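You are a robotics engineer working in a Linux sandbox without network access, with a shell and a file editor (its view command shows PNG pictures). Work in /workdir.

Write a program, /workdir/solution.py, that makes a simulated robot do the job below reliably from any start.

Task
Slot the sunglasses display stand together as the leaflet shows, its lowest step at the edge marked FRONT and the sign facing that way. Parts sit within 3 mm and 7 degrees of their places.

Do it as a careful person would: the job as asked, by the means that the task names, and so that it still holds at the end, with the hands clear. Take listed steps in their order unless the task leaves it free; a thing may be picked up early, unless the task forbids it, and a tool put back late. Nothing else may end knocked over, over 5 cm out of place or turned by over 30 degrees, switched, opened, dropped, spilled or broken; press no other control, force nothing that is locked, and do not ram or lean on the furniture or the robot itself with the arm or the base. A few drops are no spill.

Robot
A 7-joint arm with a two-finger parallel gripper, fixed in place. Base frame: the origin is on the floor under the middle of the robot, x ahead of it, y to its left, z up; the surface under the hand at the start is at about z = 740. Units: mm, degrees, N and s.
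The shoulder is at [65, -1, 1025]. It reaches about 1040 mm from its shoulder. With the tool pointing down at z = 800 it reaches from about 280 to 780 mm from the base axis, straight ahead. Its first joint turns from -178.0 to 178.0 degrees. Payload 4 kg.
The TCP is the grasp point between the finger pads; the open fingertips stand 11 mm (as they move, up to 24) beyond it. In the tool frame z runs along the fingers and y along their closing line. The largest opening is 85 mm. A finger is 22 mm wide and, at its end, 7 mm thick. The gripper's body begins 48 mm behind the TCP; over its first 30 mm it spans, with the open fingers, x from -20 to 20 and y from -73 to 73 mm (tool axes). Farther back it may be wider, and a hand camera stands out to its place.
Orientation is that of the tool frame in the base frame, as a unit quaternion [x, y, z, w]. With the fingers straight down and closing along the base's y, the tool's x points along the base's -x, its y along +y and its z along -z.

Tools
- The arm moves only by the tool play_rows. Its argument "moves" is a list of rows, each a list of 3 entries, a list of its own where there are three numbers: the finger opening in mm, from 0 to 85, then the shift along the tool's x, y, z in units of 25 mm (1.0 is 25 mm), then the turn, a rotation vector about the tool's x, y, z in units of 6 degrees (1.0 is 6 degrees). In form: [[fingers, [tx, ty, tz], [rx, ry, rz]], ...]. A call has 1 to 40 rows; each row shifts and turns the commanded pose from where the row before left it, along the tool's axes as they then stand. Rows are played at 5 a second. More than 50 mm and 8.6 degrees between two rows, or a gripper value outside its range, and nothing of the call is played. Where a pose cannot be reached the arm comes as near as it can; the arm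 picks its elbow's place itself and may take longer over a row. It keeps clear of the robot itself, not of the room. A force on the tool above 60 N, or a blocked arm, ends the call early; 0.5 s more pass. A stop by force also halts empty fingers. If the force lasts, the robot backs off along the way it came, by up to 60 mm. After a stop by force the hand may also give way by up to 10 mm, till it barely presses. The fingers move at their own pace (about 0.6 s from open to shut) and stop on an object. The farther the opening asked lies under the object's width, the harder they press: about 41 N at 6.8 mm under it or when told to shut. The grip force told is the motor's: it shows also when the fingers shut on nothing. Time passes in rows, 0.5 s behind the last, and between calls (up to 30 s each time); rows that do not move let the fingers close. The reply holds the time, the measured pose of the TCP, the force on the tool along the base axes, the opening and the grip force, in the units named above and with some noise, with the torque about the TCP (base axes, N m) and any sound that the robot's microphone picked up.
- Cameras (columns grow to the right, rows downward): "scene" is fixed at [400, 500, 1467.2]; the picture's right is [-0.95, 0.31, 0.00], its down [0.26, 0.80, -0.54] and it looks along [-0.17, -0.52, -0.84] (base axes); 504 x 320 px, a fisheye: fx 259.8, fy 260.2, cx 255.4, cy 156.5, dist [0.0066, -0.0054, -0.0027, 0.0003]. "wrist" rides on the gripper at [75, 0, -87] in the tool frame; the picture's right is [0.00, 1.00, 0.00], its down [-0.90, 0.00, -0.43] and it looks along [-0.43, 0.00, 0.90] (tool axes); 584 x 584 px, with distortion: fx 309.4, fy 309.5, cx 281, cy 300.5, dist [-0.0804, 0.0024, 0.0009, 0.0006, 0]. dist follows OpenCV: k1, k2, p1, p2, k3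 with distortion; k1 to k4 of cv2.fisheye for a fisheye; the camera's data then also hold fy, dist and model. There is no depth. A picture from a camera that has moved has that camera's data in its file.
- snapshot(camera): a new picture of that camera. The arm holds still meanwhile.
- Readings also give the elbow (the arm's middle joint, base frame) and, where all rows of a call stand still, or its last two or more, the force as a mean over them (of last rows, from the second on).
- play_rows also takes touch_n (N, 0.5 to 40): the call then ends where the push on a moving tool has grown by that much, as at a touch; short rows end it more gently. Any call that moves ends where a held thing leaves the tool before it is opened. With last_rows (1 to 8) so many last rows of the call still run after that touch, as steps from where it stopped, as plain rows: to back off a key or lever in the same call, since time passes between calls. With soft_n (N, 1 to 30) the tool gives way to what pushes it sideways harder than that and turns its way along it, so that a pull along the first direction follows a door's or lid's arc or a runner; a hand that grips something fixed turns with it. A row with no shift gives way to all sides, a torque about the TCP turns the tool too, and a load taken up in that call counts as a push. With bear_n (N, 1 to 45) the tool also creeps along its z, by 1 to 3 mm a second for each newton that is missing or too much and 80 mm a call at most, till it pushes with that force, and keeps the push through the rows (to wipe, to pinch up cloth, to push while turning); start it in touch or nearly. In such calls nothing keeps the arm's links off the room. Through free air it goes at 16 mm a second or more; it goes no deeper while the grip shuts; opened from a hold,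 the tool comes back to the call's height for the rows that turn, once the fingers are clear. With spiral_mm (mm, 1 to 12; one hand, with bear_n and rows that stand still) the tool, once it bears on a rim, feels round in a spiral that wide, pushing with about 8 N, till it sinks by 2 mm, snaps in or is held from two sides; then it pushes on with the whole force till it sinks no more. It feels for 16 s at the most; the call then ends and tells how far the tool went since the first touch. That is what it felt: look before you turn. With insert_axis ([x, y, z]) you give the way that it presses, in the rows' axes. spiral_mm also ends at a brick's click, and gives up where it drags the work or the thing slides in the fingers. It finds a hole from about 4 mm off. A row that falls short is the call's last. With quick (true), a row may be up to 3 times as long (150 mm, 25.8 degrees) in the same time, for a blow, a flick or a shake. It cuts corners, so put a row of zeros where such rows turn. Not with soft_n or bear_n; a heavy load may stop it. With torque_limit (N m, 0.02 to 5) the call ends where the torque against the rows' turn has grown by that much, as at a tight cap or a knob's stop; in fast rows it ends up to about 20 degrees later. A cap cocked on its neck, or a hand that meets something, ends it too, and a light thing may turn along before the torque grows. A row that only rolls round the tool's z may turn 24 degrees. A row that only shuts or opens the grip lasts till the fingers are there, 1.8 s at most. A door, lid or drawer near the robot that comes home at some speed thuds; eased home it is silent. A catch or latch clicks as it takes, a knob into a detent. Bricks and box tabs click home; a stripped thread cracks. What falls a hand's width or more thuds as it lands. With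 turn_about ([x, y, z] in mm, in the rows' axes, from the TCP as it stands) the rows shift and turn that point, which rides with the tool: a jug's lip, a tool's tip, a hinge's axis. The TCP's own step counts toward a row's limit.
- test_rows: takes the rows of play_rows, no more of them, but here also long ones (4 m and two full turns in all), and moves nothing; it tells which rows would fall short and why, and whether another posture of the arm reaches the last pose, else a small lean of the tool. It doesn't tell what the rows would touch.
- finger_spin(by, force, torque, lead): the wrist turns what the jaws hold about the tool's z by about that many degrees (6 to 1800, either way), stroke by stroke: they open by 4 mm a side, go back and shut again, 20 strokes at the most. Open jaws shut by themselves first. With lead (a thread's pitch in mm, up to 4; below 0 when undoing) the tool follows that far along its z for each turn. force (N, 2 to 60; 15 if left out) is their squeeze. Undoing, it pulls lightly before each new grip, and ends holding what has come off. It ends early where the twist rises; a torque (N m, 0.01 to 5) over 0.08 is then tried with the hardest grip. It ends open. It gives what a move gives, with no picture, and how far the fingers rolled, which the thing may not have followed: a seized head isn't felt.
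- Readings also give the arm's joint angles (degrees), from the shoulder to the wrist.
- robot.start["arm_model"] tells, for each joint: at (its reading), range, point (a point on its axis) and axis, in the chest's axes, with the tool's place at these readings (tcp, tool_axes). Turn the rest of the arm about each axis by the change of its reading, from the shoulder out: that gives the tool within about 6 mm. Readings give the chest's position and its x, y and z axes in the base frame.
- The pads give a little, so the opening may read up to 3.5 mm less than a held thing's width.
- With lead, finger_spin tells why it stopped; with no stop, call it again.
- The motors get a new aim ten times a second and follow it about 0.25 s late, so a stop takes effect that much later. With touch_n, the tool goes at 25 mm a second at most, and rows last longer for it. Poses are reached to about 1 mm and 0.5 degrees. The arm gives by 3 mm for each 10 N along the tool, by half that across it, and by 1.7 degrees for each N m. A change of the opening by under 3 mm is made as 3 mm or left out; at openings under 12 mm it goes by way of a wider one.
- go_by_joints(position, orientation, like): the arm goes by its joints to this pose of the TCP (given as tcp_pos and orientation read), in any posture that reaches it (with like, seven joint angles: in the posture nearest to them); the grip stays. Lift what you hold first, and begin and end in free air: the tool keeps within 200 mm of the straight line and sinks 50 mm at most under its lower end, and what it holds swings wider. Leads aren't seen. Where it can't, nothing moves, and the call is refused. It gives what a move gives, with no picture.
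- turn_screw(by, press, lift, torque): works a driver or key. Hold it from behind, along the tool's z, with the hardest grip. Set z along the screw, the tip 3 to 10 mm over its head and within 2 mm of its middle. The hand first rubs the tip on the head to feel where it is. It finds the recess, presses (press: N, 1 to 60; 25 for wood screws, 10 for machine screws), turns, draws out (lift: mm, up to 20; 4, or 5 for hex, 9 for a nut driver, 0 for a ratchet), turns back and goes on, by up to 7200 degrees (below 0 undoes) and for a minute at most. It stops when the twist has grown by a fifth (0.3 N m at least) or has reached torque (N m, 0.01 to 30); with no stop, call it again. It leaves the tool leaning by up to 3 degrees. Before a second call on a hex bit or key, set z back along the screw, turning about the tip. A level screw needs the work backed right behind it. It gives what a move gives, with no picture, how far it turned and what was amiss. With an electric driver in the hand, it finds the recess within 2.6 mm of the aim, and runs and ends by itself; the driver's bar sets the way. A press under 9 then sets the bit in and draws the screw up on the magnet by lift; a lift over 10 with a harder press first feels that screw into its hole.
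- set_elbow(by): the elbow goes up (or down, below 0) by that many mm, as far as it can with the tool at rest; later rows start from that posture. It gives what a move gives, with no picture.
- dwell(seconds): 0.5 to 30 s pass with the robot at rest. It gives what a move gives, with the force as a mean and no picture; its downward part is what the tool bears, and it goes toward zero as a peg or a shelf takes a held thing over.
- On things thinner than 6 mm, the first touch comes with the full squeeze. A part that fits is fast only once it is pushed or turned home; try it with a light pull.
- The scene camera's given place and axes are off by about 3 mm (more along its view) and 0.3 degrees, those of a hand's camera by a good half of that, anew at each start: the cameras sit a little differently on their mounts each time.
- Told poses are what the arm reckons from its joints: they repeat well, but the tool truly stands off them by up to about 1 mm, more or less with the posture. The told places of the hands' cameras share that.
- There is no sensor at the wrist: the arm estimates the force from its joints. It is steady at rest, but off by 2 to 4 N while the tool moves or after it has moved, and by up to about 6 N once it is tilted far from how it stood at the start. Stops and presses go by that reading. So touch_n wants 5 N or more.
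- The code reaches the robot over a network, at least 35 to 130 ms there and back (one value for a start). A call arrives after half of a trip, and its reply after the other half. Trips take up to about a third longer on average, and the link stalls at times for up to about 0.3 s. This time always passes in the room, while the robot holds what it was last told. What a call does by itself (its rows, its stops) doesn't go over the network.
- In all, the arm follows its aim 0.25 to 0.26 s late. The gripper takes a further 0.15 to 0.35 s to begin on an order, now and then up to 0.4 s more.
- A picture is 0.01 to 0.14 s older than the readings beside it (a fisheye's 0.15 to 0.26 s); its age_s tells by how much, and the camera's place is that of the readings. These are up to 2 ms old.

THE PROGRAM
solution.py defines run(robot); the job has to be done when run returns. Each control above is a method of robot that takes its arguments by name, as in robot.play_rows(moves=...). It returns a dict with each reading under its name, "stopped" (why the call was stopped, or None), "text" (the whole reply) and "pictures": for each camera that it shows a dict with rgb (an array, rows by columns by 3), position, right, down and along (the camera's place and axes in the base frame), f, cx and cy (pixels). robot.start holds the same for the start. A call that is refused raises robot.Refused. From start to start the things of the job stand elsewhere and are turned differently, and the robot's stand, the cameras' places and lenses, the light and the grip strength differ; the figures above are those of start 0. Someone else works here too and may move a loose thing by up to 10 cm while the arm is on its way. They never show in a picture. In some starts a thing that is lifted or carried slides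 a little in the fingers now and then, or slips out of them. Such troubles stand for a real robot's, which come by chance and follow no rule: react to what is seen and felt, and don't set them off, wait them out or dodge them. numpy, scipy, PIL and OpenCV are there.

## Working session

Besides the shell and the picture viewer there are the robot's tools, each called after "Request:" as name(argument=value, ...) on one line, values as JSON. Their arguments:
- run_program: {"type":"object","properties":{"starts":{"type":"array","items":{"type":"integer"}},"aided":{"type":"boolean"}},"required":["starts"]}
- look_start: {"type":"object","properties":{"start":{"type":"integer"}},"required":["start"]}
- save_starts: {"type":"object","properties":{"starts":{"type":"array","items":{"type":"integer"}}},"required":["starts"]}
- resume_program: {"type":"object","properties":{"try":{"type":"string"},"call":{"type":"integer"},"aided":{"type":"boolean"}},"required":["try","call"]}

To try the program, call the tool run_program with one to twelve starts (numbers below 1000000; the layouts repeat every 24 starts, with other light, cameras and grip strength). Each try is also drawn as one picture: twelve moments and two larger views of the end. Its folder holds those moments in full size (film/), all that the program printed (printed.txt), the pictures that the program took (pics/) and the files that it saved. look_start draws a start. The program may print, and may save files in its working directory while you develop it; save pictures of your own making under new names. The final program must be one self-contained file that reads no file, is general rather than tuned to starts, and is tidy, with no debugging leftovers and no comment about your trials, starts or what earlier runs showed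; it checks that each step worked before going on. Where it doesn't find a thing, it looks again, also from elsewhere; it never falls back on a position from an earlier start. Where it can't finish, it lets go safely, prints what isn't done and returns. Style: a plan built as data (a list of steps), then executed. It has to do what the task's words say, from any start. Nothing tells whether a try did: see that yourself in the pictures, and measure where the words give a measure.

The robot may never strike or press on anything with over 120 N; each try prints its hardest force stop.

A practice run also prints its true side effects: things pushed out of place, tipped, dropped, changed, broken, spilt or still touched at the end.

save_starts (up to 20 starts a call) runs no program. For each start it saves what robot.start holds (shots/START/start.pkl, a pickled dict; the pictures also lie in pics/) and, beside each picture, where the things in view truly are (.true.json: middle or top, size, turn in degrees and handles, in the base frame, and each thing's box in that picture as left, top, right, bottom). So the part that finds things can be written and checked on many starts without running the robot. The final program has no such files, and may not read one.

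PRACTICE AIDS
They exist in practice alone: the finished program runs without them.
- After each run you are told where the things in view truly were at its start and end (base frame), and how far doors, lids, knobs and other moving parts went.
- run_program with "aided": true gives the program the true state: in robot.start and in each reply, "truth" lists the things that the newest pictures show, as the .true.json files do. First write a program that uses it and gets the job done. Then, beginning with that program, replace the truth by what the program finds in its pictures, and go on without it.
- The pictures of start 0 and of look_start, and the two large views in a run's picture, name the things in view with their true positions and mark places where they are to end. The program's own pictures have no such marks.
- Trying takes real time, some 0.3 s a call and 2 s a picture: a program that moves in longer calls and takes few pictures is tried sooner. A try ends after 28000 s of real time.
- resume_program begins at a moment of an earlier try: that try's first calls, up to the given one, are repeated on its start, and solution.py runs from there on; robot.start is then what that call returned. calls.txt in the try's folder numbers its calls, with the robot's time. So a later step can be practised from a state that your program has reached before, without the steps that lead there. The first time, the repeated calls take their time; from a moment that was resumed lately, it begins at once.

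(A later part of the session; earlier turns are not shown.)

```bash
cd /workdir; cat src/60_survey.py
```

```text
# ---------------------------------------------------------------- looking about

LOOKING_OPENING = 30
REST_AREA = 700.0
FAINT_PLATE, ROUGH_PLATE, EXACT_PLATE = 0.3, 0.9, 1.3
# Where to look, from the base: first in any case, and then while something is missing.
SURVEY = (((-330, -20), (0, 20), (310, -30)),
          ((420, 130), (120, 60), (-120, 60), (-440, 130)),
          ((-300, -90), (0, 100), (300, -90)))


Outcome = collections.namedtuple("Outcome", "score place")


def ranked(outcomes):
    return sorted(outcomes, key=lambda outcome: -outcome.score)


def leanings(plate):
    """A plate's place and, if it stands on end, those where it leans to either side in its holder."""
    if not plate.on_end:
        return [plate.place]
    foot = pose(plate.middle - plate.shape.high[0] * plate.place[:3, 0] * np.sign(plate.place[2, 0]))
    return [foot @ pose(turn=lean * plate.place[:3, 2]) @ inverse(foot) @ plate.place
            for lean in (0, 3.5, -3.5, 7, -7)]


def fit(sights, doubt, pivot, search=True):
    """Moves things together onto their edges; sights lists (view, shape, place, other things).

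    Gives the move, which is a shift and a turn about the pivot's axes, and the match. A search
    farther afield has to match clearly better than the edges that lie nearest.
    """
    def move(values):
        return pivot @ pose(values[:3], values[3:]) @ inverse(pivot)

    def model(values):
        moved = move(values)
        return [inverse(view.camera) @ moved @ place for view, _, place, _ in sights]

    shapes = [(view, shape, others) for view, shape, _, others in sights]
    match = align(shapes, model, doubt, False)
    if search and match.score < 1.42:
        farther = align(shapes, model, doubt)
        match = farther if farther.score > match.score + 0.02 else match
    return move(match.values), match


class Surveyor:
    """Takes pictures from where they tell most, and keeps the scene up to date with them."""

    def __init__(self, arm, scene):
        self.arm, self.scene = arm, scene
        self.palette = None
        self.calibrated, self.former = False, []
        self.random = np.random.default_rng(0)

    def travel(self, goal):
        arm = self.arm
        for _ in range(4):
            if arm.cramped(goal):
                self.unwind()
            elif not (path := self.scene.path(arm.aim, goal, arm.opening)):
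                if arm.aim[2, 3] > TABLE_Z + 330 or arm.feel(shifted(arm.aim, 70 * Z), 5, 2 * TOUCH):
                    break
            elif arm.follow(path):
                return
        raise Trouble("there is no clear way for the hand")

    def unwind(self):
        """Brings the arm back into its usual posture, high over the table."""
        arm, bearing = self.arm, self.arm.model.bearing(self.scene.base.middle) + 10
        station = hand_pose(arm.model.shoulder + 400 * heading(bearing) + 120 * Z, bearing)
        arm.glide(shifted(arm.aim, np.clip(station[2, 3] - arm.aim[2, 3], 0, 200) * Z), 20)
        arm.glide(pose_of(arm.aim[:3, :3], station[:3, 3]), 25)
        arm.swing(station)

    def look_at(self, target, distance, suits=lambda eye: True):
        """A view of the target from a place that suits, or None if there is no such place."""
        for aside in (0.3, -0.3, 0, 0.6, -0.6) if distance < 300 else (0, 0.4, -0.4):
            for tool in self.scene.viewpoints(target, distance, aside, self.arm.aim, self.arm.opening):
                if suits((tool @ MOUNT)[:3, 3]):
                    self.travel(tool)
                    return self.arm.look()
        return None

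    def looks(self, thing, distance, count, favoured=lambda direction: True):
        """Up to so many views of a thing, each from a clearly different direction than the others."""
        taken = []

        def fresh(eye):
            return all(unit(eye - thing.middle) @ direction < 0.88 for direction in taken)

        for _ in range(count):
            view = (self.look_at(thing.middle, distance, lambda eye: fresh(eye) and favoured(unit(eye - thing.middle)))
                    or self.look_at(thing.middle, distance, fresh))
            if view:
                taken.append(unit(view.eye - thing.middle))
                yield view

    def hiders(self, view, thing=None):
        """What may stand between the camera and a thing."""
        load = self.scene.load
        hiders = [(shape, place, 0.8) for shape, place in self.scene.others(thing) if len(shape.points)]
        hiders.append((hand_shape(round(view.opening)), view.tool, 2.0))
        return hiders + ([(load.shape, view.tool @ load.hold, 2.0)] if load and load is not thing else [])

    def measure(self, things, views, doubt, search=True, least=0.6):
        """Corrects the places of things that move together, if their edges are found.

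        The doubt is along and about level axes, with x along the first thing's length.
        """
        sights = [(view, thing.shape, thing.place, self.hiders(view, thing))
                  for view in views for thing in things]
        pivot = flat(*things[0].middle, yaw_of(things[0].place[:, 0]))
        move, match = fit(sights, doubt, pivot, search)
        match.good = match.points > 12 and match.share > least
        for thing in things if match.good else ():
            thing.place = move @ thing.place
        return match

    # ---- the table and what stands on it

    def find_table(self):
        """Looks around from above until the base shows."""
        arm, shoulder = self.arm, self.arm.model.shoulder
        arm.order = LOOKING_OPENING
        arm.move(shifted(arm.aim, max(shoulder[2] + 55 - arm.aim[2, 3], 0) * Z))
        start = arm.model.bearing(arm.aim[:3, 3])
        for turn in (0, 35, -35, 70, -70):
            arm.swing(hand_pose(shoulder + 380 * heading(start + turn) + 65 * Z, start + turn, 15))
            view = arm.look()
            self.palette = Palette(view)
            if self.palette.table is not None and self.find_base([view]):
                self.scene.table_frame = self.scene.base.place
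                self.find_wall([view])
                return
        raise Trouble("the base is not in sight")

    def find_base(self, views):
        """Places the base and what is built on it; which end is FRONT is read later."""
        scene = self.scene
        places = find_patches(self.palette, views, "brown", TABLE_Z + BASE_TOP, ((-105, 105), (-88, 88)),
                              ((-125, 125), (-108, 108)), range(0, 180, 3))
        known = "base" in scene.fixtures
        if known and self.measure(scene.stand, views, (4, 4, 0, 0, 0, 1), least=0.65).good:
            return True
        for place in places:
            behind = scene.base.place[:3, 1] if known else place[:3, 3] - scene.model.shoulder
            place = place if place[:3, 1] @ behind > 0 else place @ HALF_TURN
            move = place @ inverse(scene.fixtures.setdefault("base", Thing(BASE, place)).place)
            for thing in scene.stand:
                thing.place = move @ thing.place
            self.measure(scene.stand, views, (5, 5, 0, 0, 0, 1.5))
        return bool(places)

    def find_wall(self, views):
        """The table stands against a wall at its right, so the arm keeps to this side of it."""
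        scene = self.scene
        extent = table_extent(self.palette, views, scene.table_frame)
        if scene.table_extent is not None:
            extent = np.array([np.minimum(extent[0], scene.table_extent[0]),
                               np.maximum(extent[1], scene.table_extent[1])])
        scene.table_extent = extent
        scene.fixtures["wall"] = Thing(WALL, scene.table_frame @ pose(X * (extent[1, 0] - 10)))

    def find_fixtures(self, views):
        def on_table(points):
            return scene.inset(points) > 0

        scene = self.scene
        yaw = round(yaw_of(scene.table_frame[:, 0]))
        for place in find_patches(self.palette, views, "white", TABLE_Z, ((-210, 210), (0, 24)),
                                  ((-226, 226), (-24, 24)), range(yaw - 30, yaw + 31, 2), area=on_table):
            scene.fixtures["leaflet"] = Thing(LEAFLET, place)
            self.measure([scene.fixtures["leaflet"]], views, (15, 4, 0, 0, 0, 1.5), least=0.5)
        for place in find_patches(self.palette, views, "wood", TABLE_Z + BOARD_TOP, ((-125, 125),) * 2,
                                  ((-145, 145),) * 2, range(yaw - 45, yaw + 45, 3), 2, on_table):
            left = apply(inverse(scene.table_frame), place[:3, 3])[0] < 0
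            name, shape = ("side board", SIDE_BOARD) if left else ("rail board", RAIL_BOARD)
            scene.fixtures[name] = Thing(shape, place)
            self.measure([scene.fixtures[name]], views, (5, 5, 0, 0, 0, 1.5), least=0.4)

    def survey(self):
        """Looks over the table and finds all the things on it anew."""
        scene, views = self.scene, []
        self.former = [part for part in scene.loose if not part.upright] or self.former
        if scene.table_frame is None:
            self.find_table()
        for spots in SURVEY:
            earlier = list(views)
            for spot in spots:
                target = apply(scene.table_frame, (*spot, 0))
                if view := self.look_at(target, 440, lambda eye: all(
                        np.linalg.norm(eye - other.eye) > 130 for other in earlier)):
                    views.append(view)
                    self.find_wall([view])
            self.find_things(views)
            if not self.calibrated:
                self.calibrate()
                for view in views:
                    view.camera = view.told @ self.arm.correction
                self.find_things(views)
            for name, part in list(scene.built.items()):
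                if not self.confirm(part, views):
                    del scene.built[name]
            for kind in PLATE_KINDS:
                for _ in range(scene.missing(kind)):
                    self.find_strays(kind, views)
            if not any(scene.missing(step.kind) > 0 for step in PLAN):
                return

    def find_things(self, views):
        self.scene.loose = []
        if not self.find_base(views):
            raise Trouble("the base is not in sight")
        self.find_fixtures(views)
        for board, holder in self.scene.holders():
            kind = next(kind for kind in PLATE_KINDS if holder in kind.holders)
            if self.scene.missing(kind) > 0:
                self.spot_in_holder(kind, board.place @ flat(0, holder.y, BOARD_TOP), views)
        for kind in REST_KINDS:
            if self.scene.missing(kind) > 0:
                self.spot_rest(kind, views)

    def find_strays(self, kind, views):
        """Adds plates that are neither in their holders nor in the stand, if a close look bears them out."""
        scene, tried = self.scene, []
        guesses = [part.place for part in self.former if part.kind is kind]
        for score, place in self.plate_places(Thing(kind.shape, None, kind), views, guesses):
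            part = Thing(kind.shape, place, kind)
            if (score > FAINT_PLATE and scene.missing(kind) > 0 and len(tried) < 3
                    and all(np.linalg.norm(part.middle - point) > 90 for point in tried)):
                tried.append(part.middle)
                scene.loose.append(part)
                if not self.inspect_plate(part):
                    scene.loose.remove(part)

    def calibrate(self):
        """Finds how the camera sits on the hand, and FRONT, from three views of the base."""
        base, views = self.scene.base, []
        bearing = self.arm.model.bearing(base.middle)
        for yaw in bearing + np.array([-85, 0, 85]):
            self.travel(hand_pose(base.middle + 125 * Z - 40 * heading(yaw), yaw))
            views.append(self.arm.look())

        def moved(values):
            return base.place @ pose(values[:3], values[3] * Z)

        def model(values):
            return [inverse(view.told @ pose(values[4:7], values[7:])) @ moved(values) for view in views]

        match = align([(view, BASE, self.hiders(view, base)) for view in views], model,
                      (3, 3, 0.2, 1, 2, 2, 2, 0.2, 0.2, 0.2))
        if match.share < 0.75:
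            raise Trouble("the base is not where it was")
        base.place, self.arm.correction = moved(match.values), pose(match.values[4:7], match.values[7:])
        label = np.array([(x, y, BASE_TOP) for x in range(-34, 35, 2) for y in range(-84, -60, 2)])
        base.place = max((base.place, base.place @ HALF_TURN), key=lambda place: sum(
            self.palette.share(view, apply(place, label), "white") for view in views))
        self.calibrated = True

    # ---- the loose parts

    def spot_in_holder(self, kind, place, views):
        """Adds a plate to the scene if the views show it standing at about this place."""
        turns = (pose(), HALF_TURN) if kind is SIDE_KIND else (pose(),)
        parts = [Thing(kind.shape, place @ turn, kind) for turn in turns]
        matches = [self.measure([part], views, (5, 2, 0, 1, 0, 1)) for part in parts]
        match, part = max(zip(matches, parts), key=lambda pair: pair[0].share)
        if match.good:
            part.measured = match.score > 1.0 and kind is not SIGN_KIND
            self.scene.loose.append(part)

    def worth(self, view, part):
        """How much each pixel speaks for or against a plate there; nothing where it could hide."""
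        own = cv2.morphologyEx(self.palette.mask(view, *part.kind.colours), cv2.MORPH_OPEN, np.ones((2, 2)))
        own = cv2.dilate(own, cv2.getStructuringElement(cv2.MORPH_CROSS, (3, 3)))
        ground = self.palette.mask(view, "table", "wood", "brown")
        columns, rows = np.meshgrid(*[np.arange(1.5, size, 4) for size in own.shape[::-1]])
        points = view.on_level(np.c_[columns.ravel(), rows.ravel()], TABLE_Z)
        hiders = [(shape, place, margin + 2.5) for shape, place, margin in self.hiders(view, part)
                  if shape not in TOPS]
        clear = (self.scene.inset(points) > 4) & view.unhidden(points, hiders)
        base = self.scene.base.place
        on_top = view.on_level(view.project(points), TABLE_Z + BASE_TOP)
        clear &= view.unhidden(points, [(BASE, base, 2.0)]) | (
            np.abs(apply(inverse(base), on_top)[:, :2]) < BASE.high[:2] - 4).all(1)
        clear = cv2.resize(clear.reshape(rows.shape).astype(np.float32), own.shape[::-1])
        return cv2.GaussianBlur((own - (1 - own) * (0.3 + 0.7 * ground)) * clear, (0, 0), 1.2)

    def plate_places(self, plate, views, guesses):
        """Places where a plate would rest on something and suit colours and edges, the best first.

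        Each comes with its score: up to 1.5 for the edges and 0.5 for the colour.
        """
        def rated(place):
            plate.place = place
            match = self.measure([plate], views, (2.5, 2.5, 2.5, 3, 1.5, 1.5), least=0)
            face = apply(plate.place, plate.shape.face)
            colour = np.hstack([view.sample(worth, view.project(face)[None], 0)
                                for view, worth in zip(views, worths)])
            room = clearance(plate.shape, plate.place, self.scene.others(plate), 7)
            score = (min(match.points / 100, 1) * match.score + 0.5 * colour.sum() / (np.abs(colour).sum() + 30)
                     - 0.08 * max(room - 2, 0) - 0.15 * max(-room - 1.5, 0))
            return Outcome(score, plate.place)

        worths = [self.worth(view, plate) for view in views]
        search = PlateSearch(views, worths, plate.shape, self.scene.levels, self.random)
        guesses = [place for guess in guesses for place in leanings(Thing(plate.shape, guess))]
        before, middle = plate.place, pose(plate.shape.middle)
        outcomes = ranked(map(rated, guesses + search.places(True, 6) + search.places(False, 6)))
        outcomes += [rated(place @ middle @ pose(turn=180 * X) @ inverse(middle)) for _, place in outcomes[:1]]
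        plate.place = before
        return ranked(outcomes)

    def settle_plate(self, plate, views, margin):
        """Places a plate exactly, if the views allow it and tell its top from its foot by the margin."""
        (score, place), *more = self.plate_places(plate, views, [plate.place])
        if score > ROUGH_PLATE:
            plate.place = place
        plate.measured = score > EXACT_PLATE and all(
            other.score < score - margin for other in more if other.place[:3, 2] @ place[:3, 2] < 0)
        if not plate.measured:
            return False
        self.lay_flat(plate, views)
        if plate.shape is SIGN:
            face = self.printed_face(plate, views)
            plate.place, plate.measured = plate.place @ (HALF_TURN if face > 0 else pose()), face != 0
        return plate.measured

    def lay_flat(self, plate, views):
        """Takes a plate to lie flat on the level under it if that suits the views about as well."""
        def rated(place):
            plate.place = place
            return self.measure([plate], views, (1, 1, 0, 0, 0, 0.7), False).score, plate.place

        up, middle = plate.place[:3, 1] * np.sign(plate.place[2, 1]), plate.middle
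        for level in self.scene.levels(middle):
            if abs(middle[2] - level - HALF) < 2.5 and up[2] > 0.985:
                flatten = pose((*middle[:2], level + HALF), np.degrees(np.cross(up, Z))) @ pose(-middle)
                (score, place), (flat_score, flat_place) = map(rated, (plate.place, flatten @ plate.place))
                plate.place = flat_place if flat_score > score - 0.1 else place

    def printed_face(self, sign, views):
        """-1 or 1 for the face, along y, that bears the sign's print; 0 if no view tells."""
        x, z = np.meshgrid(np.arange(-54, 54), np.arange(14, 60))
        inks = {}
        for view in views:
            facing = unit(view.eye - sign.middle) @ sign.place[:3, 1]
            points = apply(sign.place, np.dstack([x, np.full(x.shape, np.sign(facing) * HALF), z]))
            seen = view.unhidden(points.reshape(-1, 3), self.hiders(view, sign)).reshape(x.shape)
            if abs(facing) > 0.4 and seen.mean() > 0.75:
                shade = view.sample(view.rgb, view.project(points)).mean(-1)
                ink = (shade < 0.7 * np.median(shade, axis=1, keepdims=True))[seen].mean()
                inks[np.sign(facing)] = max(ink, inks.get(np.sign(facing), 0))
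        face = max(inks, key=inks.get, default=0)
        return face if inks.get(face, 0) > 0.025 else -face

    def blob(self, view, colour, near=None):
        """A rest's patch in a view, on the table and not among the prints on leaflet or sign."""
        prints = [(shape, place, 2.0) for shape, place in self.scene.others() if shape in (LEAFLET, SIGN)]

        def allowed(point):
            close = near is None or np.linalg.norm(point - near) < 60
            return close and self.scene.inset(point) > -20 and view.unhidden(point[None], prints)[0]

        return find_blob(self.palette, view, colour, REST_AREA, allowed)

    def spot_rest(self, kind, views):
        """Adds a rest to the scene, roughly, if the views show it."""
        blobs = [blob for view in views if (blob := self.blob(view, kind.colours[0]))]
        if blobs:
            point = max(blobs, key=lambda blob: blob.area).point
            blobs = [blob for blob in blobs if np.linalg.norm(blob.point - point) < 50]
            _, place = silhouette_places(blobs, REST, REST_STANCES, self.scene.levels(point))[0]
            self.scene.loose.append(Thing(REST, place, kind))

    def inspect(self, part):
        """Finds just how a loose part stands or lies, from close views in different directions."""
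        if not (self.inspect_rest if part.shape is REST else self.inspect_plate)(part):
            raise Trouble(f"the {part.kind.name} is not where it was")

    def inspect_plate(self, plate):
        def faces(direction):
            return len(views) % 2 or abs(direction @ plate.place[:3, 1]) > 0.45

        views = []
        for view in self.looks(plate, 280, 4, faces):
            views.append(view)
            if len(views) > 1 and self.settle_plate(plate, views, 0.04 * (4 - len(views))):
                return True
        return False

    def inspect_rest(self, rest):
        blobs = []
        for view in self.looks(rest, 190, 5):
            if blob := self.blob(view, rest.kind.colours[0]):
                if np.linalg.norm(blob.point - rest.middle) > 35:
                    blobs, rest.place = [], shifted(rest.place, blob.point - rest.middle)
                blobs.append(blob)
                if len(blobs) > 1 and self.settle_rest(rest, blobs):
                    return True
        return False

    def settle_rest(self, rest, blobs):
        """Gives a rest the place that suits its outline and its edges; it may lean on something."""
        views, guess, outcomes = [blob.view for blob in blobs], rest.place, []
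        places = silhouette_places(blobs, REST, REST_STANCES, self.scene.levels(blobs[-1].point))
        for (_, place), loose in itertools.product(places[:6], (False, True)):
            rest.place = place
            doubt = (1.5, 1.5, 2, 5, 5, 4) if loose else (1.2, 1.2, 0.2, 0.2, 0.2, 4)
            share = self.measure([rest], views, doubt, least=0).share
            outline = np.mean([blob.score(apply(rest.place, REST.corners)) for blob in blobs])
            outcomes.append((share + 0.5 * outline - 0.08 * loose, rest.place))
        score, place = max(outcomes, key=lambda outcome: outcome[0])
        rest.measured = score > 0.93
        rest.place = place if rest.measured else guess
        return rest.measured

    def watch_rests(self, view):
        """Notes any loose rest that the view shows away from where it was."""
        for rest in [part for part in self.scene.loose if part.shape is REST]:
            blob = self.blob(view, rest.kind.colours[0])
            if blob and np.linalg.norm(np.cross(rest.middle - view.eye, view.rays(blob.centre)[0])) > 20:
                self.scene.loose.remove(rest)
                self.spot_rest(rest.kind, [view])

    # ---- the parts in the stand

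    def shows_home(self, part, views):
        """Whether the views show a part of the stand in its place, and the sign facing FRONT."""
        self.measure(self.scene.stand, views, (1, 1, 0, 0, 0, 0.4))
        placed = part.place
        match = self.measure([part], views, (1.2, 1.2, 1, 1.5, 0.7, 0.8))
        home = match.good and match.worst > 0.45 and self.scene.is_home(part.step, part.place)
        home = home and (part.shape is not SIGN or self.printed_face(part, views) < 0)
        part.place = placed
        return home

    def confirm(self, part, views):
        """Whether a part of the stand is in its place; it gets closer looks if the views do not show it."""
        closer = self.looks(part, 260, 2, lambda direction: direction @ self.scene.base.place[:3, 1] < -0.45)
        return self.shows_home(part, views) or any(self.shows_home(part, [view]) for view in closer)
```

```bash
cd /workdir; cat dev/debug.py dev/lib.py dev/sum.py dev/s.py dev/ed.py dev/exp.sh; ls runs runs/*21*
```

```text
# ================= development wrapper (not part of the final program)
import pickle, sys, time, traceback
np.set_printoptions(precision=2,suppress=True,linewidth=200)
_LOG=[]; _SHOTS=[]; _B=[None]
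_NAMES={id(v):k for k,v in list(globals().items()) if isinstance(v,Shape)}
def _who(d=2,n=3):
    out=[]; f=sys._getframe(d)
    while f and len(out)<n:
        if not f.f_code.co_name.startswith(('_','<')): out.append(f.f_code.co_name)
        f=f.f_back
    return '<'.join(out)
def _log(*a): _LOG.append(f"{_B[0].arm.reading['clock'] if _B[0] else 0:6.1f} "+' '.join(str(x) for x in a))
def _wrap(cls,name,after,before=None):
    old=getattr(cls,name)
    def _new(self,*a,**k):
        if before: before(self,*a,**k)
        t=time.process_time(); r=old(self,*a,**k); t=time.process_time()-t
        after(self,r,*a,**k)
        if t>3: _log('  slow',name,round(t,1))
        return r
    setattr(cls,name,_new)
def _a_look(self,v):
    sc=_B[0].scene; v.index=len(_SHOTS)
    th=[(_NAMES[id(t.shape)],t.place,t.kind.name if t.kind else '',t in sc.loose) for t in [*sc.fixtures.values(),*sc.loose,*sc.built.values()]]
    _SHOTS.append(dict(tag=_who(),rgb=v.rgb.astype('u1'),camera=v.camera,tool=v.tool,opening=v.opening,things=th,load=(_NAMES[id(sc.load.shape)],sc.load.hold) if sc.load else None,truth=_T[0],extent=sc.table_extent))
    _log(f'look#{v.index}',_who())
_T=[None]
_wrap(Arm,'look',_a_look)
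def _a_play(self,r,poses,**o):
    rd=self.reading
    if r or o or _who(2,4).count('lower') or rd.get('sound') or 'sound' in rd['text']:
        _log('  play',_who(2,3),len(poses),(r or '')[:70],'z %.1f'%self.tool[2,3],'aim %.1f'%poses[-1][2,3],'F',rd['force'],'w',self.opening,rd['finger_force'],[l for l in rd['text'].split('\n') if 'sound' in l or 'heard' in l])
_wrap(Arm,'play',_a_play)
_wrap(Arm,'grip',lambda s,r,o:_log('  grip',o,'->',s.opening,s.reading['finger_force']))
def _a_move(s,r,*a,**k):
    if abs(s.reading['joint angles'][2])>45: _log('  q3',s.reading['joint angles'],_who())
_wrap(Arm,'move',_a_move)
_wrap(Arm,'follow',lambda s,r,p:_log('  went',len(p),s.tool[:3,3].round(),'q',np.round(s.reading['joint angles']),'w',s.opening))
_wrap(Surveyor,'measure',lambda s,m,things,views,*a,**k:_who(2,1) not in ('settle_rest','plate_places') and _log('  fit',_who(2,1),_NAMES[id(things[0].shape)],len(things),m.values,round(m.points),round(m.share,2),round(m.worst,2),'ok' if m.good else 'BAD'))
_wrap(Surveyor,'calibrate',lambda s,r:_log('  calib',s.arm.correction[:3,3],turn_of(s.arm.correction),s.scene.base.place[:3,3],round(yaw_of(s.scene.base.place[:,0]),1)))
_wrap(Surveyor,'survey',lambda s,r:_log('  survey',[(n,t.place[:2,3].round().tolist(),round(yaw_of(t.place[:,0]))) for n,t in s.scene.fixtures.items()][2:],[(t.kind.name,t.middle.round().tolist()) for t in s.scene.loose],s.scene.table_extent.round().ravel()))
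_wrap(Surveyor,'settle_rest',lambda s,r,rest,b:_log('  settle',rest.kind.name,r,rest.middle.round(1),'up',rest.place[2,:3]))
_wrap(Surveyor,'settle_plate',lambda s,r,rest,b,m:_log('  settle',rest.kind.name,r,rest.middle.round(1),'up',rest.place[2,:3]))
_wrap(Surveyor,'plate_places',lambda s,r,p,v,g:_log('  plate_places',p.kind.name,len(v),[round(float(x),2) for x,_ in r[:3]],*((apply(r[0][1],p.shape.middle).round(1),r[0][1][2,:3]) if r else ())))
_wrap(Surveyor,'shows_home',lambda s,r,p,v:r or _log('  NOT shown home',p.step.name,len(v)))
_wrap(Surveyor,'unwind',lambda s,r:_log('UNWOUND',np.round(s.arm.reading['joint angles'])),lambda s:_log('unwinding',np.round(s.arm.reading['joint angles'])))
_wrap(Builder,'graze',lambda s,r,g:_log('  grazed z %.1f'%s.arm.tool[2,3],s.arm.reading['force']))
_wrap(Scene,'path',lambda *a,**k:None)
def _a_tr(s,r,part,step):
    if not r: return _log('no transfer',step.name)
    g,lift,spot=r
    _log('transfer',step.name,'lean',np.round(leans_of(part.place@g.hand)),'>',np.round(leans_of(spot.place@g.hand)),'w',g.width,g.opening,'tcp in part',g.hand[:3,3].round(),'lift',lift.round(),'to','ROUGH' if spot.rough else 'stand' if spot.step else 'holder' if spot.entry else 'table',spot.place[:3,3].round(),'up',spot.place[2,:3].round(1))
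_wrap(Planner,'transfer',_a_tr)
_wrap(Builder,'take',lambda s,r,*a:_log('  took',r))
_H=[None]
def _a_hold(s,r,part,v):
    e=part.hold@inverse(_H[0]); c=pose(10*Z); e=inverse(c)@e@c; _log('  hold',e[:3,3],turn_of(e))
_wrap(Builder,'measure_hold',_a_hold,lambda s,part,v:_H.__setitem__(0,part.hold))
_fit=fit
def fit(*a,**k):
    r=_fit(*a,**k)
    if 'measure_hold' in _who(1,2): _log('  fit hold',r[1].values,round(r[1].points),round(r[1].share,2),round(r[1].worst,2))
    return r
_wrap(Builder,'lower',lambda s,r,home:_log('  lower',r,'above home %.1f'%(s.arm.tool[2,3]-home[2,3])))
_wrap(Builder,'accept',lambda s,r,part,step:_log('DONE',step.name))
_wrap(Builder,'__init__',lambda s,r,robot:_B.__setitem__(0,s))
if 'PLAN_upto' in globals():
    _co=Builder.carry_out; Builder.carry_out=lambda s,plan:_co(s,plan[:PLAN_upto])
_follow=Arm.follow
def _dropping(self,path):
    b=_B[0]; k=len(b.scene.built)
    if b.scene.load and k in _DROPS and gap(self.aim,path[-1])[0]>40:
        _DROPS.remove(k); r=np.random.default_rng(int(abs(self.tool[0,3]*1000))%100000+k)
        pts=[self.aim]+path; L=np.cumsum([0]+[gap(a,c)[0] for a,c in zip(pts,pts[1:])]); u=r.uniform(0.05,0.95)*L[-1]; i=np.searchsorted(L,u)
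        at=between(pts[i-1],pts[i],(u-L[i-1])/(L[i]-L[i-1])); tilt=r.normal(0,1,3)*(4,4,0)
        at=shifted(at,6*Z)@pose(turn=tilt); _follow(self,path[:i-1]+[at]); self.order=min(b.scene.load.grasp.width+14,85)
        d=unit(pts[i][:3,3]-pts[i-1][:3,3]+1e-3)*(1,1,0)
        self.play([shifted(at,d*s) for s in (0,0,6,14,20)])
        self.grip(0); _log('DROPPED at',self.tool[:3,3].round(),'%.2f'%(u/L[-1])); raise Trouble('dropped for practice')
    return _follow(self,path)
Arm.follow=_dropping
_ti=Trouble.__init__
def _tinit(self,*a): _ti(self,*a); _log('TROUBLE',_who(2,4),*a)
Trouble.__init__=_tinit
_run=run
def run(robot):
    snap=robot.snapshot
    def _snap(**k):
        r=snap(**k); _T[0]=r.get('truth'); return r
    robot.snapshot=_snap
    try: _run(robot)
    except BaseException: _log('CRASH',traceback.format_exc()); raise
    finally:
        _log('END',len(_B[0].scene.built))
        open('log.txt','w').write('\n'.join(_LOG)+'\n'); pickle.dump(_SHOTS,open('shots.pkl','wb'))
import glob,pickle,json,sys,time
exec('\n\n'.join(open(f).read() for f in sorted(glob.glob('/workdir/src/*.py'))))
def shots(run): return pickle.load(open(f'/workdir/runs/{run}/shots.pkl','rb'))
def draw(view,items,scale=3,crop=None,gamma=0.75):
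    im=(255*(view.rgb[...,::-1]/255.)**gamma).astype('u1')
    im=cv2.resize(im,None,fx=scale,fy=scale,interpolation=cv2.INTER_CUBIC)
    allp=[]
    for it in items:
        shape,place=it[:2]; others=it[2] if len(it)>2 else []
        P=apply(place,shape.points); seen=view.unhidden(P,[(shape,place,-.15)]+others)
        for u in view.project(P[seen]):
            allp.append(u); cv2.circle(im,tuple(np.rint(((u+.5)*scale-.5)*16).astype(int)),16,(255,0,255),-1,cv2.LINE_AA,4)
    if crop=='auto' and allp:
        a=np.array(allp); crop=(*np.maximum(a.min(0)-15,0),*(a.max(0)+15))
    if crop is not None and crop!='auto':
        c=(np.array(crop)*scale).astype(int); im=im[c[1]:c[3],c[0]:c[2]]
    return im
def tile(ims,cols,path='/workdir/dev/a.png'):
    H=max(i.shape[0] for i in ims);W=max(i.shape[1] for i in ims)
    ims=[np.pad(i,((0,H-i.shape[0]),(0,W-i.shape[1]),(0,0))) for i in ims]
    while len(ims)%cols: ims.append(ims[0]*0)
    cv2.imwrite(path,np.vstack([np.hstack(ims[k:k+cols]) for k in range(0,len(ims),cols)]))
np.set_printoptions(precision=2,suppress=True,linewidth=170)
def views(run,idx=None):
    out=[]
    for s in shots(run):
        if 'wrist' in s['pictures']:
            v=View(s['pictures']['wrist']); v.tool=v.told@inverse(MOUNT); v.opening=s.get('grip',85.2); out.append(v)
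    return out if idx is None else [out[i] for i in idx]
def handof(v,m=3): return (hand_shape(round(v.opening)),v.camera@inverse(MOUNT),m)
def fitpart(shape,place,vs,doubt,others=[],search=True):
    c=pose(shape.middle)
    f=lambda x: place@c@pose(x[:3],x[3:6])@inverse(c)
    m=align([(v,shape,[handof(v)]+others) for v in vs],lambda x:[inverse(v.camera)@f(x) for v in vs],doubt,search)
    return f(m.values),m
def calib(vs,place):
    f=lambda x: place@pose(x[:3],(0,0,x[3]))
    def model(x): return [inverse(v.told@pose(x[4:7],x[7:10])@pose(x[10+6*i:13+6*i],x[13+6*i:16+6*i]))@f(x) for i,v in enumerate(vs)]
    m=align([(v,BASE,[handof(v)]) for v in vs],lambda x:model(np.r_[x,np.zeros(6*len(vs))]),[3,3,1,1,2,2,2,.2,.2,.2])
    x0=np.r_[m.values,np.zeros(6*len(vs))]
    m=align([(v,BASE,[handof(v)]) for v in vs],lambda x:model(x0+x),[3,3,1,1,2,2,2,.2,.2,.2]+[.2,.2,.2,.02,.02,.02]*len(vs),False)
    x=x0+m.values
    return f(x),x,m
def calibrated(run,idx,B):
    vs=views(run); P,x,m=calib([vs[i] for i in idx],B)
    for v in vs: v.camera=v.told@pose(x[4:7],x[7:10])
    return vs,P
def edge_report(shape,items,normal=Y,minn=6):
    acc={}
    for v,place,others in items:
        t=Trace(v,shape,place,[handof(v)]+others,5)
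        if not len(t.points): continue
        miss,w=t.nearest(np.zeros(len(t.points)))
        idx=[np.flatnonzero((shape.points==p).all(1))[0] for p in t.points]
        for i,k in enumerate(idx):
            p,tg=shape.points[k],shape.tangents[k]
            n=np.cross(normal,tg)
            if np.linalg.norm(n)<.9 or abs(miss[i])>3 or w[i]<.4: continue
            if np.abs(n).max()<.999: continue
            ax=np.abs(n).argmax(); n=np.eye(3)[ax]
            g=(v.project(apply(place,p+.1*n))-t.pixels[i])@t.normals[i]/.1
            if abs(g)>.6: acc.setdefault(('xyz'[ax],round(p[ax],1)),[]).append(miss[i]/g)
    print('; '.join(f'{k[0]}={k[1]}: {k[1]+np.median(d):.2f} ({len(d)},{np.std(d):.1f})' for k,d in sorted(acc.items()) if len(d)>=minn))
_P0=pickle.load(open('/workdir/shots/0/start.pkl','rb'))['pictures']['wrist']
def tagged(run):
    out=[]
    for s in shots(run):
        v=View(dict(_P0,rgb=s['rgb']),s['tool'],s['opening']); v.camera=s['camera']; v.tag=s['tag']; v.extra=s; out.append(v)
    return out
def startof(s): return pickle.load(open(f'/workdir/shots/{s}/start.pkl','rb'))
def truthof(s):
    T={}
    for f in glob.glob(f'/workdir/shots/{s}/pics/*.true.json'):
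        for t in json.load(open(f))['things']: T[(t['name'],tuple(t['centre']))]=t
    return list(T.values())
def startview(s):
    st=startof(s); return View(st['pictures']['wrist'],pose_of(Rotation.from_quat(st['orientation']).as_matrix(),st['tcp_pos']),85.)
def truth_scene(s,upto=0):
    st=startof(s); sc=Scene(Kinematics(st)); T=truthof(s)
    b=[t for t in T if t['name']=='display base']
    if not b: return None
    B=flat(*b[0]['centre'][:2],740,b[0]['yaw']); sc.fixtures['base']=Thing(BASE,B)
    sc.table_frame=B; sc.table_extent=np.array([[-590,-226],[595,500]]); sc.fixtures['wall']=Thing(WALL,B@pose((595,0,0)))
    P=B@flat(290,-20,0); Q=B@flat(-350,-20,0); L=B@flat(0,205,0)
    for t in T:
        F=flat(*t['centre'][:2],740,t['yaw'])
        if t['name'].startswith('right'): P=F
        if t['name'].startswith('left'): Q=F
        if 'leaflet' in t['name']: L=F@pose((0,-96,0))
    sc.fixtures.update({'rail board':Thing(RAIL_BOARD,P),'side board':Thing(SIDE_BOARD,Q),'leaflet':Thing(LEAFLET,L)})
    sc.loose=[Thing(SIDE,Q@flat(0,h.y,12),SIDE_KIND) for h in SIDE_HOLDERS]+[Thing(RAIL,P@flat(0,h.y,12),RAIL_KIND) for h in RAIL_HOLDERS]+[Thing(SIGN,Q@flat(0,-80,12),SIGN_KIND)]
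    for k in REST_KINDS:
        t=[t for t in T if t['name']==k.name][0]; z=t['centre'][2]
        i=0 if t['tilt']<20 else 3 if t['tilt']>100 else 2 if z==751 else 1
        sc.loose.append(Thing(REST,flat(*t['centre'][:2],752 if z>765 else 740,t['yaw']+(90 if i==1 else 0))@REST_STANCES[i],k))
    return sc
def show(run,idx,cols=3,size=500,overlay=True,crop=None):
    vs=tagged(run); ims=[]
    for i in idx:
        v=vs[i]; e=v.extra; items=[(globals()[n],p) for n,p,k,l in e['things'] if len(globals()[n].points)]
        if e['load']: items.append((globals()[e['load'][0]],v.tool@e['load'][1]))
        im=draw(v,items if overlay else [],2,crop); im=cv2.resize(im,(size,size*im.shape[0]//im.shape[1]),interpolation=cv2.INTER_AREA)
        cv2.putText(im,f'{i} {v.tag[:28]}',(5,15),0,.5,(0,0,255)); ims.append(im)
    tile(ims,cols)
def scene_of(run,v):
    """The scene as the program knew it at a logged view."""
    s=int(run.split('start')[-1]); sc=Scene(Kinematics(startof(s%24))); K={k.name:k for k in PLATE_KINDS+REST_KINDS}
    N={'BASE':'base','RAIL_BOARD':'rail board','SIDE_BOARD':'side board','LEAFLET':'leaflet','WALL':'wall','TABLE':'table','COLUMN':'column'}
    for n,p,k,l in v.extra['things']:
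        t=Thing(globals()[n],p,K.get(k))
        if not k: sc.fixtures[N[n]]=t
        elif l: sc.loose.append(t)
        else: t.step=PLAN[len(sc.built)]; sc.built[t.step.name]=t
    sc.table_frame=sc.base.place; sc.table_extent=v.extra.get('extent',np.array([[-590,-226],[595,500]]))
    return sc
def eyes_of(run,v):
    e=Surveyor(None,scene_of(run,v)); e.palette=Palette(tagged(run)[0]); return e
def simulate(sc,step,part,tool):
    pl=Planner(sc); line=''; t0=time.time(); ok=False
    for k in range(5):
        f=pl.transfer(part,step)
        if not f: line+=' FAIL'; break
        g,lift,spot=f; target=spot.place
        try:
            p1=sc.path(tool,part.place@g.hand@pose(-APPROACH*Z),g.opening)
            sc.loose.remove(part); sc.load=part; part.hold=inverse(g.hand)
            p2=sc.path(shifted(part.place@g.hand,lift),shifted(target@g.hand,spot.rise),g.width)
        except Trouble: pass
        if not(p1 and p2): line+=' NOPATH'; p1=p2=[]
        a,b=leans_of(part.place@g.hand)[0],leans_of(target@g.hand)[0]
        line+=' '+('' if spot.step else 'R' if spot.rough else 'H' if spot.entry else 'U' if target[2,2]>.9 else 'L')+f'{a:.0f}'+(f'>{b:.0f}' if abs(a-b)>3 else '')+(f'w{g.width}' if g.width not in (6,20,24) else '')+('~' if np.linalg.norm(lift)>33 else '')+(f'({len(p1)}{len(p2)})' if max(len(p1),len(p2))>3 else '')
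        sc.load=None; tool=target@g.hand@pose(-APPROACH*Z); part.place=target
        if part not in sc.loose: sc.loose.append(part)
        if spot.step: ok=True; break
        if spot.rough: part.place=flat(*part.middle[:2],740,yaw_of(target[:,0]))@stance(part.shape,90*X)
        elif target[2,2]>.9 and part.shape is REST: part.place=flat(*target[:2,3],740,yaw_of(target[:,0]))
    sc.loose.remove(part); part.place=pl.stand_spots(step)[0].place; part.step=step; sc.built[step.name]=part
    return line+(f'[{time.time()-t0:.0f}s]' if time.time()-t0>6 else ''),tool
import sys,glob,re,pickle
for d in sorted(glob.glob('/workdir/runs/'+sys.argv[1]+'*')):
    try: L=open(d+'/log.txt').read().split('\n')
    except Exception: print(d,'no log'); continue
    low=[l.split()[-1] for l in L if ' lower ' in l and 'above' in l]
    print(d.split('/')[-1],' '.join(L[-2].split()),'looks',sum('look#' in l for l in L),'takes',sum(' took ' in l for l in L),'lower',' '.join(low))
    prev=None;n=0
    for l in L:
        if any(k in l for k in ('TROUBLE','CRASH','DROPPED','took False','Error')+tuple(sys.argv[2:])) and 'for practice' not in l:
            t=re.sub(r'\s+',' ',l).replace('<carry_out','').replace('<run','').replace('; the commanded pose is now the measured one','')
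            if t.split()[1:]!=prev and n<(40 if sys.argv[2:] else 12): print('   ',t[:170]); n+=1
            prev=t.split()[1:]
from lib import *
a=sys.argv[1:]; run=[r.split('/')[-1] for r in glob.glob('/workdir/runs/'+a[0]+'*')][0]
idx=[int(x) for x in a[1:] if x.isdigit()]
show(run,idx,min(3,len(idx)),460 if len(idx)>2 else 700,'raw' not in a)
def sub(f,a,b,n=1):
    f=f if '/' in f else [x for x in __import__('glob').glob('/workdir/src/'+f+'*')][0]
    s=open(f).read(); assert a in s,(f,a[:60]); open(f,'w').write(s.replace(a,b,n))
def cut(f,a,b,new):
    f=f if '/' in f else [x for x in __import__('glob').glob('/workdir/src/'+f+'*')][0]
    s=open(f).read(); i=s.index(a); j=s.index(b,i) if b else len(s); open(f,'w').write(s[:i]+new+s[j:])
#!/bin/bash
# exp.sh <body file>: geometry + arm + an experiment's run()
cd /workdir
cat src/00_head.py src/10_geometry.py src/20_kit.py src/30_vision.py > solution.py; sed 's/start\["arm_model"\]/MODEL/' src/40_arm.py >> solution.py
python3 -c "import pickle; print('MODEL=',pickle.load(open('shots/0/start.pkl','rb'))['arm_model'])" >> solution.py
cat >> solution.py <<'R'
np.set_printoptions(precision=1,suppress=True,linewidth=200)
def truth(robot,*names):
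    T=robot.snapshot(camera='wrist')['truth']; T=T['things'] if isinstance(T,dict) else T
    return [(t['name'][:12],t['centre'],t['yaw'],t.get('tilt')) for t in T if any(n in t['name'] for n in names)]
R
cat $1 >> solution.py
runs:
002_start1
004_start22
005_start2
006_start22
007_start22
008_start22
008_start46
009_start22
010_start22
011_start22
012_start22
013_start0
013_start12
013_start14
013_start5
013_start7
013_start8
014_start0
014_start12
015_start0
016_start0
016_start21
016_start5
016_start7
017_start0
018_start0
019_start7
020_start0
020_start7
021_start1
021_start10
021_start11
021_start13
021_start3
021_start4
021_start6
021_start9
022_start4
023_start4

runs/016_start21:
calls.txt
film
film.png
log.txt
pics
printed.txt
shots.pkl
solution.py

runs/021_start1:
calls.txt
film
film.png
log.txt
pics
printed.txt
shots.pkl
solution.py

runs/021_start10:
calls.txt
film
film.png
log.txt
pics
printed.txt
shots.pkl
solution.py

runs/021_start11:
calls.txt
film
film.png
log.txt
pics
printed.txt
shots.pkl
solution.py

runs/021_start13:
calls.txt
film
film.png
log.txt
pics
printed.txt
shots.pkl
solution.py

runs/021_start3:
calls.txt
film
film.png
log.txt
pics
printed.txt
shots.pkl
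solution.py

runs/021_start4:
calls.txt
film
film.png
log.txt
pics
printed.txt
shots.pkl
solution.py

runs/021_start6:
calls.txt
film
film.png
log.txt
pics
printed.txt
shots.pkl
solution.py

runs/021_start9:
calls.txt
film
film.png
log.txt
pics
printed.txt
shots.pkl
solution.py
```

```bash
cd /workdir/dev; python3 sum.py 021
```

```text
021_start1 2704.2 END 0 looks 298 takes 1 lower 1.8
     110.2 TROUBLE accept<put<carry<advance the side does not sit in its place
     299.4 TROUBLE advance a side is not in sight
021_start10 781.3 END 9 looks 76 takes 13 lower 1.3 1.3 0.6 -0.0 0.9 -0.7 0.7 0.3 0.5 0.2 0.6
     246.8 TROUBLE move<follow<travel<aim_at a move was stopped in row 5: the held thing left the tool
     323.2 TROUBLE move<follow<travel<aim_at a move was stopped in row 4: the held thing left the tool
021_start11 2089.3 END 6 looks 219 takes 6 lower 0.2 0.5 -0.3 0.4 0.0 0.9
     781.9 TROUBLE inspect<study<advance the yellow nose rest is not where it was
    1538.3 TROUBLE move<follow<travel<look_at a move was stopped in row 5: the arm was blocked
    1677.6 TROUBLE move<follow<travel<look_at a move was stopped in row 2: the arm was blocked (hand on something outside)
    1807.6 TROUBLE move<follow<travel<look_at a move was stopped in row 5: the arm was blocked
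    1964.0 TROUBLE move<follow<travel<look_at a move was stopped in row 5: the arm was blocked (forearm on something outside)
    2088.6 TROUBLE move<follow<travel<look_at a move was stopped in row 5: the force on the tool passed its limit at 60 N (the readings are from after the stop)
021_start13 667.2 END 9 looks 70 takes 12 lower 0.3 0.0 0.2 0.5 0.2 -0.2 1.1 4.2 4.3 4.4 4.4 4.5 4.2 4.2 2.1 -1.3 0.2 0.9
     413.8 TROUBLE put<carry<advance the blue nose rest does not go into its place
021_start3 950.3 END 9 looks 104 takes 17 lower 12.7 1.0 1.2 0.0 -1.3 -8.6 -8.5 -8.5 -6.5 9.4 -6.4 -4.7 -0.5 0.1 1.6 0.5 1.7 -0.1 1.6 0.3 -0.9
     147.3 TROUBLE move<follow<travel<aim_at a move was stopped in row 1: the held thing left the tool
     215.4 TROUBLE move<follow<travel<aim_at a move was stopped in row 5: the held thing left the tool
     414.6 TROUBLE put<carry<advance the rail does not go into its place
     435.6 TROUBLE measure_spot<aim_at<put<free_hand the holder is not where it was
     664.2 TROUBLE move<follow<travel<aim_at a move was stopped in row 1: the held thing left the tool
021_start4 2649.9 END 0 looks 298 takes 1 lower 1.6
     120.0 TROUBLE accept<put<carry<advance the side does not sit in its place
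     330.8 TROUBLE advance a side is not in sight
021_start6 925.2 END 9 looks 94 takes 14 lower 1.5 13.0 2.2 0.4 0.4 0.7 0.7 0.5 0.4 -0.2 0.4 -0.2 0.6
     326.7 TROUBLE travel<aim_at<put<carry there is no clear way for the hand
     326.7 TROUBLE travel<aim_at<put<free_hand there is no clear way for the hand
     465.7 TROUBLE move<follow<travel<aim_at a move was stopped in row 6: the held thing left the tool
     586.8 TROUBLE take<carry<advance the fingers met something on the way to the blue nose rest
     801.4 TROUBLE inspect<study<advance the sign is not where it was
021_start9 469.8 END 9 looks 54 takes 9 lower 0.1 0.7 0.2 14.5 14.7 -0.3 0.7 2.1 3.0 1.3 1.2
```

```bash
cd /workdir/dev; cp -r ../src ../src_v4; grep -n "look#" ../runs/021_start11/log.txt | head -50; python3 s.py 021_start11 1 2 3 4 5 6 raw
```

```text
2:   9.9 look#0 find_table<survey<carry_out
5:  14.5 look#1 look_at<survey<carry_out
7:  17.2 look#2 look_at<survey<carry_out
9:  20.5 look#3 look_at<survey<carry_out
13:  26.9 look#4 calibrate<survey<carry_out
15:  32.6 look#5 calibrate<survey<carry_out
17:  39.8 look#6 calibrate<survey<carry_out
36:  49.7 look#7 look_at<looks<inspect_plate
38:  53.0 look#8 look_at<looks<inspect_plate
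56:  60.4 look#9 look_at<looks<inspect_plate
72:  75.3 look#10 look_at<looks<inspect_plate
91:  81.1 look#11 look_at<looks<inspect_plate
93:  84.5 look#12 look_at<looks<inspect_plate
111:  95.6 look#13 look_at<looks<inspect_plate
129: 102.6 look#14 look_at<looks<inspect_plate
162: 116.0 look#15 look_at<looks<inspect_plate
164: 119.8 look#16 look_at<looks<inspect_plate
182: 137.7 look#17 look_at<looks<inspect_plate
202: 145.2 look#18 look_at<looks<inspect_plate
236: 168.0 look#19 look_at<looks<inspect_plate
239: 171.9 look#20 look_at<looks<inspect_plate
257: 186.3 look#21 look_at<looks<inspect_plate
277: 193.3 look#22 look_at<looks<inspect_plate
311: 208.4 look#23 look_at<looks<inspect_plate
313: 210.1 look#24 look_at<looks<inspect_plate
344: 216.5 look#25 look_at<looks<inspect_plate
346: 219.0 look#26 look_at<looks<inspect_plate
366: 237.9 look#27 look_at<looks<inspect_plate
385: 243.6 look#28 look_at<looks<inspect_plate
403: 251.7 look#29 look_at<looks<inspect_plate
405: 254.1 look#30 look_at<looks<inspect_plate
437: 274.0 look#31 look_at<looks<inspect_plate
439: 275.7 look#32 look_at<looks<inspect_plate
458: 290.6 look#33 look_at<looks<inspect_plate
476: 295.6 look#34 look_at<looks<inspect_plate
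495: 310.6 look#35 look_at<looks<inspect_plate
497: 313.9 look#36 look_at<looks<inspect_plate
516: 324.3 look#37 look_at<looks<inspect_plate
534: 332.9 look#38 look_at<survey<carry_out
536: 336.4 look#39 look_at<survey<carry_out
538: 339.1 look#40 look_at<survey<carry_out
540: 344.4 look#41 look_at<survey<carry_out
563: 360.8 look#42 look_at<looks<inspect_plate
565: 362.5 look#43 look_at<looks<inspect_plate
596: 374.3 look#44 look_at<looks<inspect_plate
598: 376.0 look#45 look_at<looks<inspect_plate
616: 385.1 look#46 look_at<looks<inspect_plate
636: 397.3 look#47 look_at<looks<inspect_plate
668: 421.3 look#48 look_at<looks<inspect_plate
670: 423.2 look#49 look_at<looks<inspect_plate
```

View /workdir/dev/a.png

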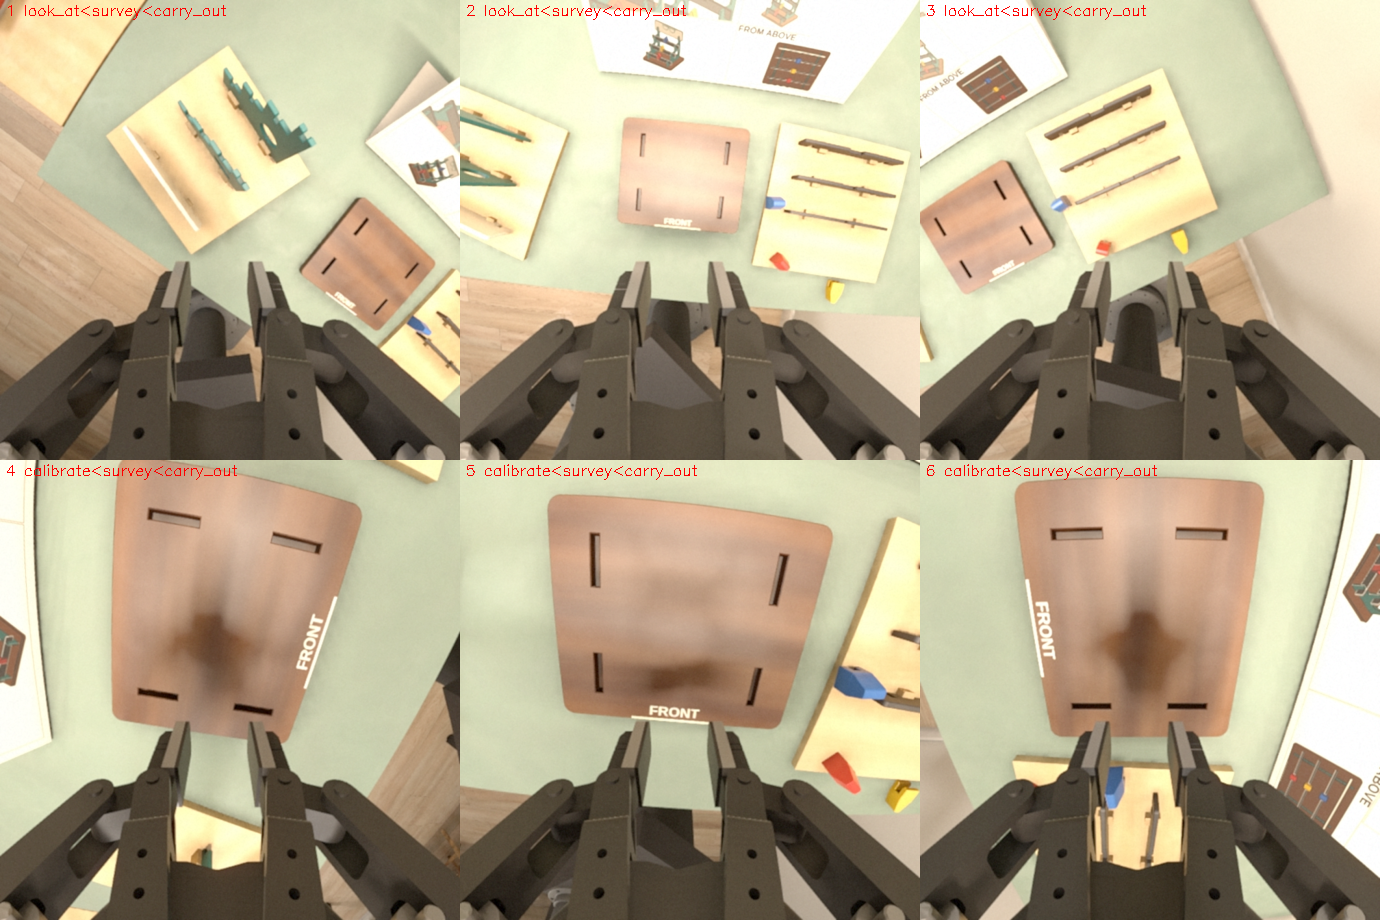

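```bash
cd /workdir/dev; sed -n 1,36p ../runs/021_start11/log.txt | cut -c1-260
```

```text
   1.6   grip 30 -> 30.4 0.0
   9.9 look#0 find_table<survey<carry_out
   9.9   fit find_base BASE 1 [-0.26 -0.64  0.    0.    0.   -0.05] 288 0.88 0.81 ok
  14.5   went 1 [ 140.  540. 1073.] q [ 68.  23. -21.  76.  10.  68.  -7.] w 30.4
  14.5 look#1 look_at<survey<carry_out
  17.2   went 1 [ 355.  356. 1073.] q [42. 10. -9. 92.  2. 62. -1.] w 30.4
  17.2 look#2 look_at<survey<carry_out
  20.5   went 1 [ 508.  148. 1073.] q [22. 11.  5. 91. -1. 63.  1.] w 30.4
  20.5 look#3 look_at<survey<carry_out
  20.5   fit find_base BASE 1 [ 1.   -0.79  0.    0.    0.    0.16] 793 0.77 0.75 ok
  20.5   fit find_fixtures LEAFLET 1 [ 0.91 -0.41  0.    0.    0.    0.85] 190 0.8 0.5 ok
  26.9   went 1 [371. 437. 874.] q [ 60.  40.   9.  82.  -6.  59. -84.] w 30.4
  26.9 look#4 calibrate<survey<carry_out
  32.6   went 1 [378. 384. 874.] q [ 42.  36. -14.  90.  10.  55.  -8.] w 30.4
  32.6 look#5 calibrate<survey<carry_out
  39.8   went 1 [432. 386. 874.] q [ 35.  41. -18.  82.  14.  59.  78.] w 30.4
  39.8 look#6 calibrate<survey<carry_out
  39.8   calib [-0.35 -1.08  2.19] [-0.1   0.06  0.02] [404.07 413.43 740.02] -45.0
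  39.8   fit find_base BASE 1 [-1.19 -0.06  0.    0.    0.    0.02] 796 0.97 0.95 ok
  39.8   fit find_fixtures LEAFLET 1 [-2.4   1.94  0.    0.    0.    1.13] 189 0.8 0.53 ok
  39.8   fit rated SIGN 1 [ 0.68 -0.2   2.09  1.1   1.69  0.48] 524 0.27 0.2 ok
  39.8   fit rated SIGN 1 [ 3.58 -1.15  2.81 -0.89  1.9   1.48] 440 0.25 0.17 ok
  39.8   fit rated SIGN 1 [-2.78  0.75  1.79 -1.63 -1.8  -0.34] 524 0.28 0.21 ok
  39.8   fit rated SIGN 1 [ 0.39  1.66  1.6   1.65 -1.17  0.1 ] 444 0.23 0.16 ok
  39.8   fit rated SIGN 1 [-1.04 -2.69  0.82  9.49 -0.12 -3.21] 616 0.31 0.13 ok
  39.8   fit rated SIGN 1 [-6.24 -1.47  5.5  -4.83  0.43 -2.14] 636 0.35 0.12 ok
  39.8   fit rated SIGN 1 [ 0.91 -5.8  -1.16 -3.8  -0.16  2.6 ] 407 0.38 0.24 ok
  39.8   fit rated SIGN 1 [-1.46 -6.77  2.34 -2.92  0.63  3.11] 480 0.41 0.21 ok
  39.8   fit rated SIGN 1 [-2.45 -1.32  0.63  1.61 -1.95  1.96] 469 0.33 0.16 ok
  39.8   fit rated SIGN 1 [ 3.5   2.53  2.49 -0.18 -0.95  3.85] 473 0.32 0.15 ok
  39.8   fit rated SIGN 1 [-4.18 -1.16  2.47 -1.98 -0.74  2.01] 492 0.32 0.15 ok
  39.8   fit rated SIGN 1 [ 4.62  4.48  1.4   2.37 -0.16  0.05] 508 0.3 0.2 ok
  39.8   fit rated SIGN 1 [ 0.16 -0.23  0.07  0.42  0.07  0.69] 418 0.36 0.22 ok
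  39.8   plate_places sign 3 [0.82, 0.78, 0.77] [484.8 191.6 813.7] [ 0.65 -0.74 -0.15]
  49.7   went 1 [381. 231. 977.] q [ 42.   7.   4. 115.   4.  44. -17.] w 30.4
  49.7 look#7 look_at<looks<inspect_plate
```

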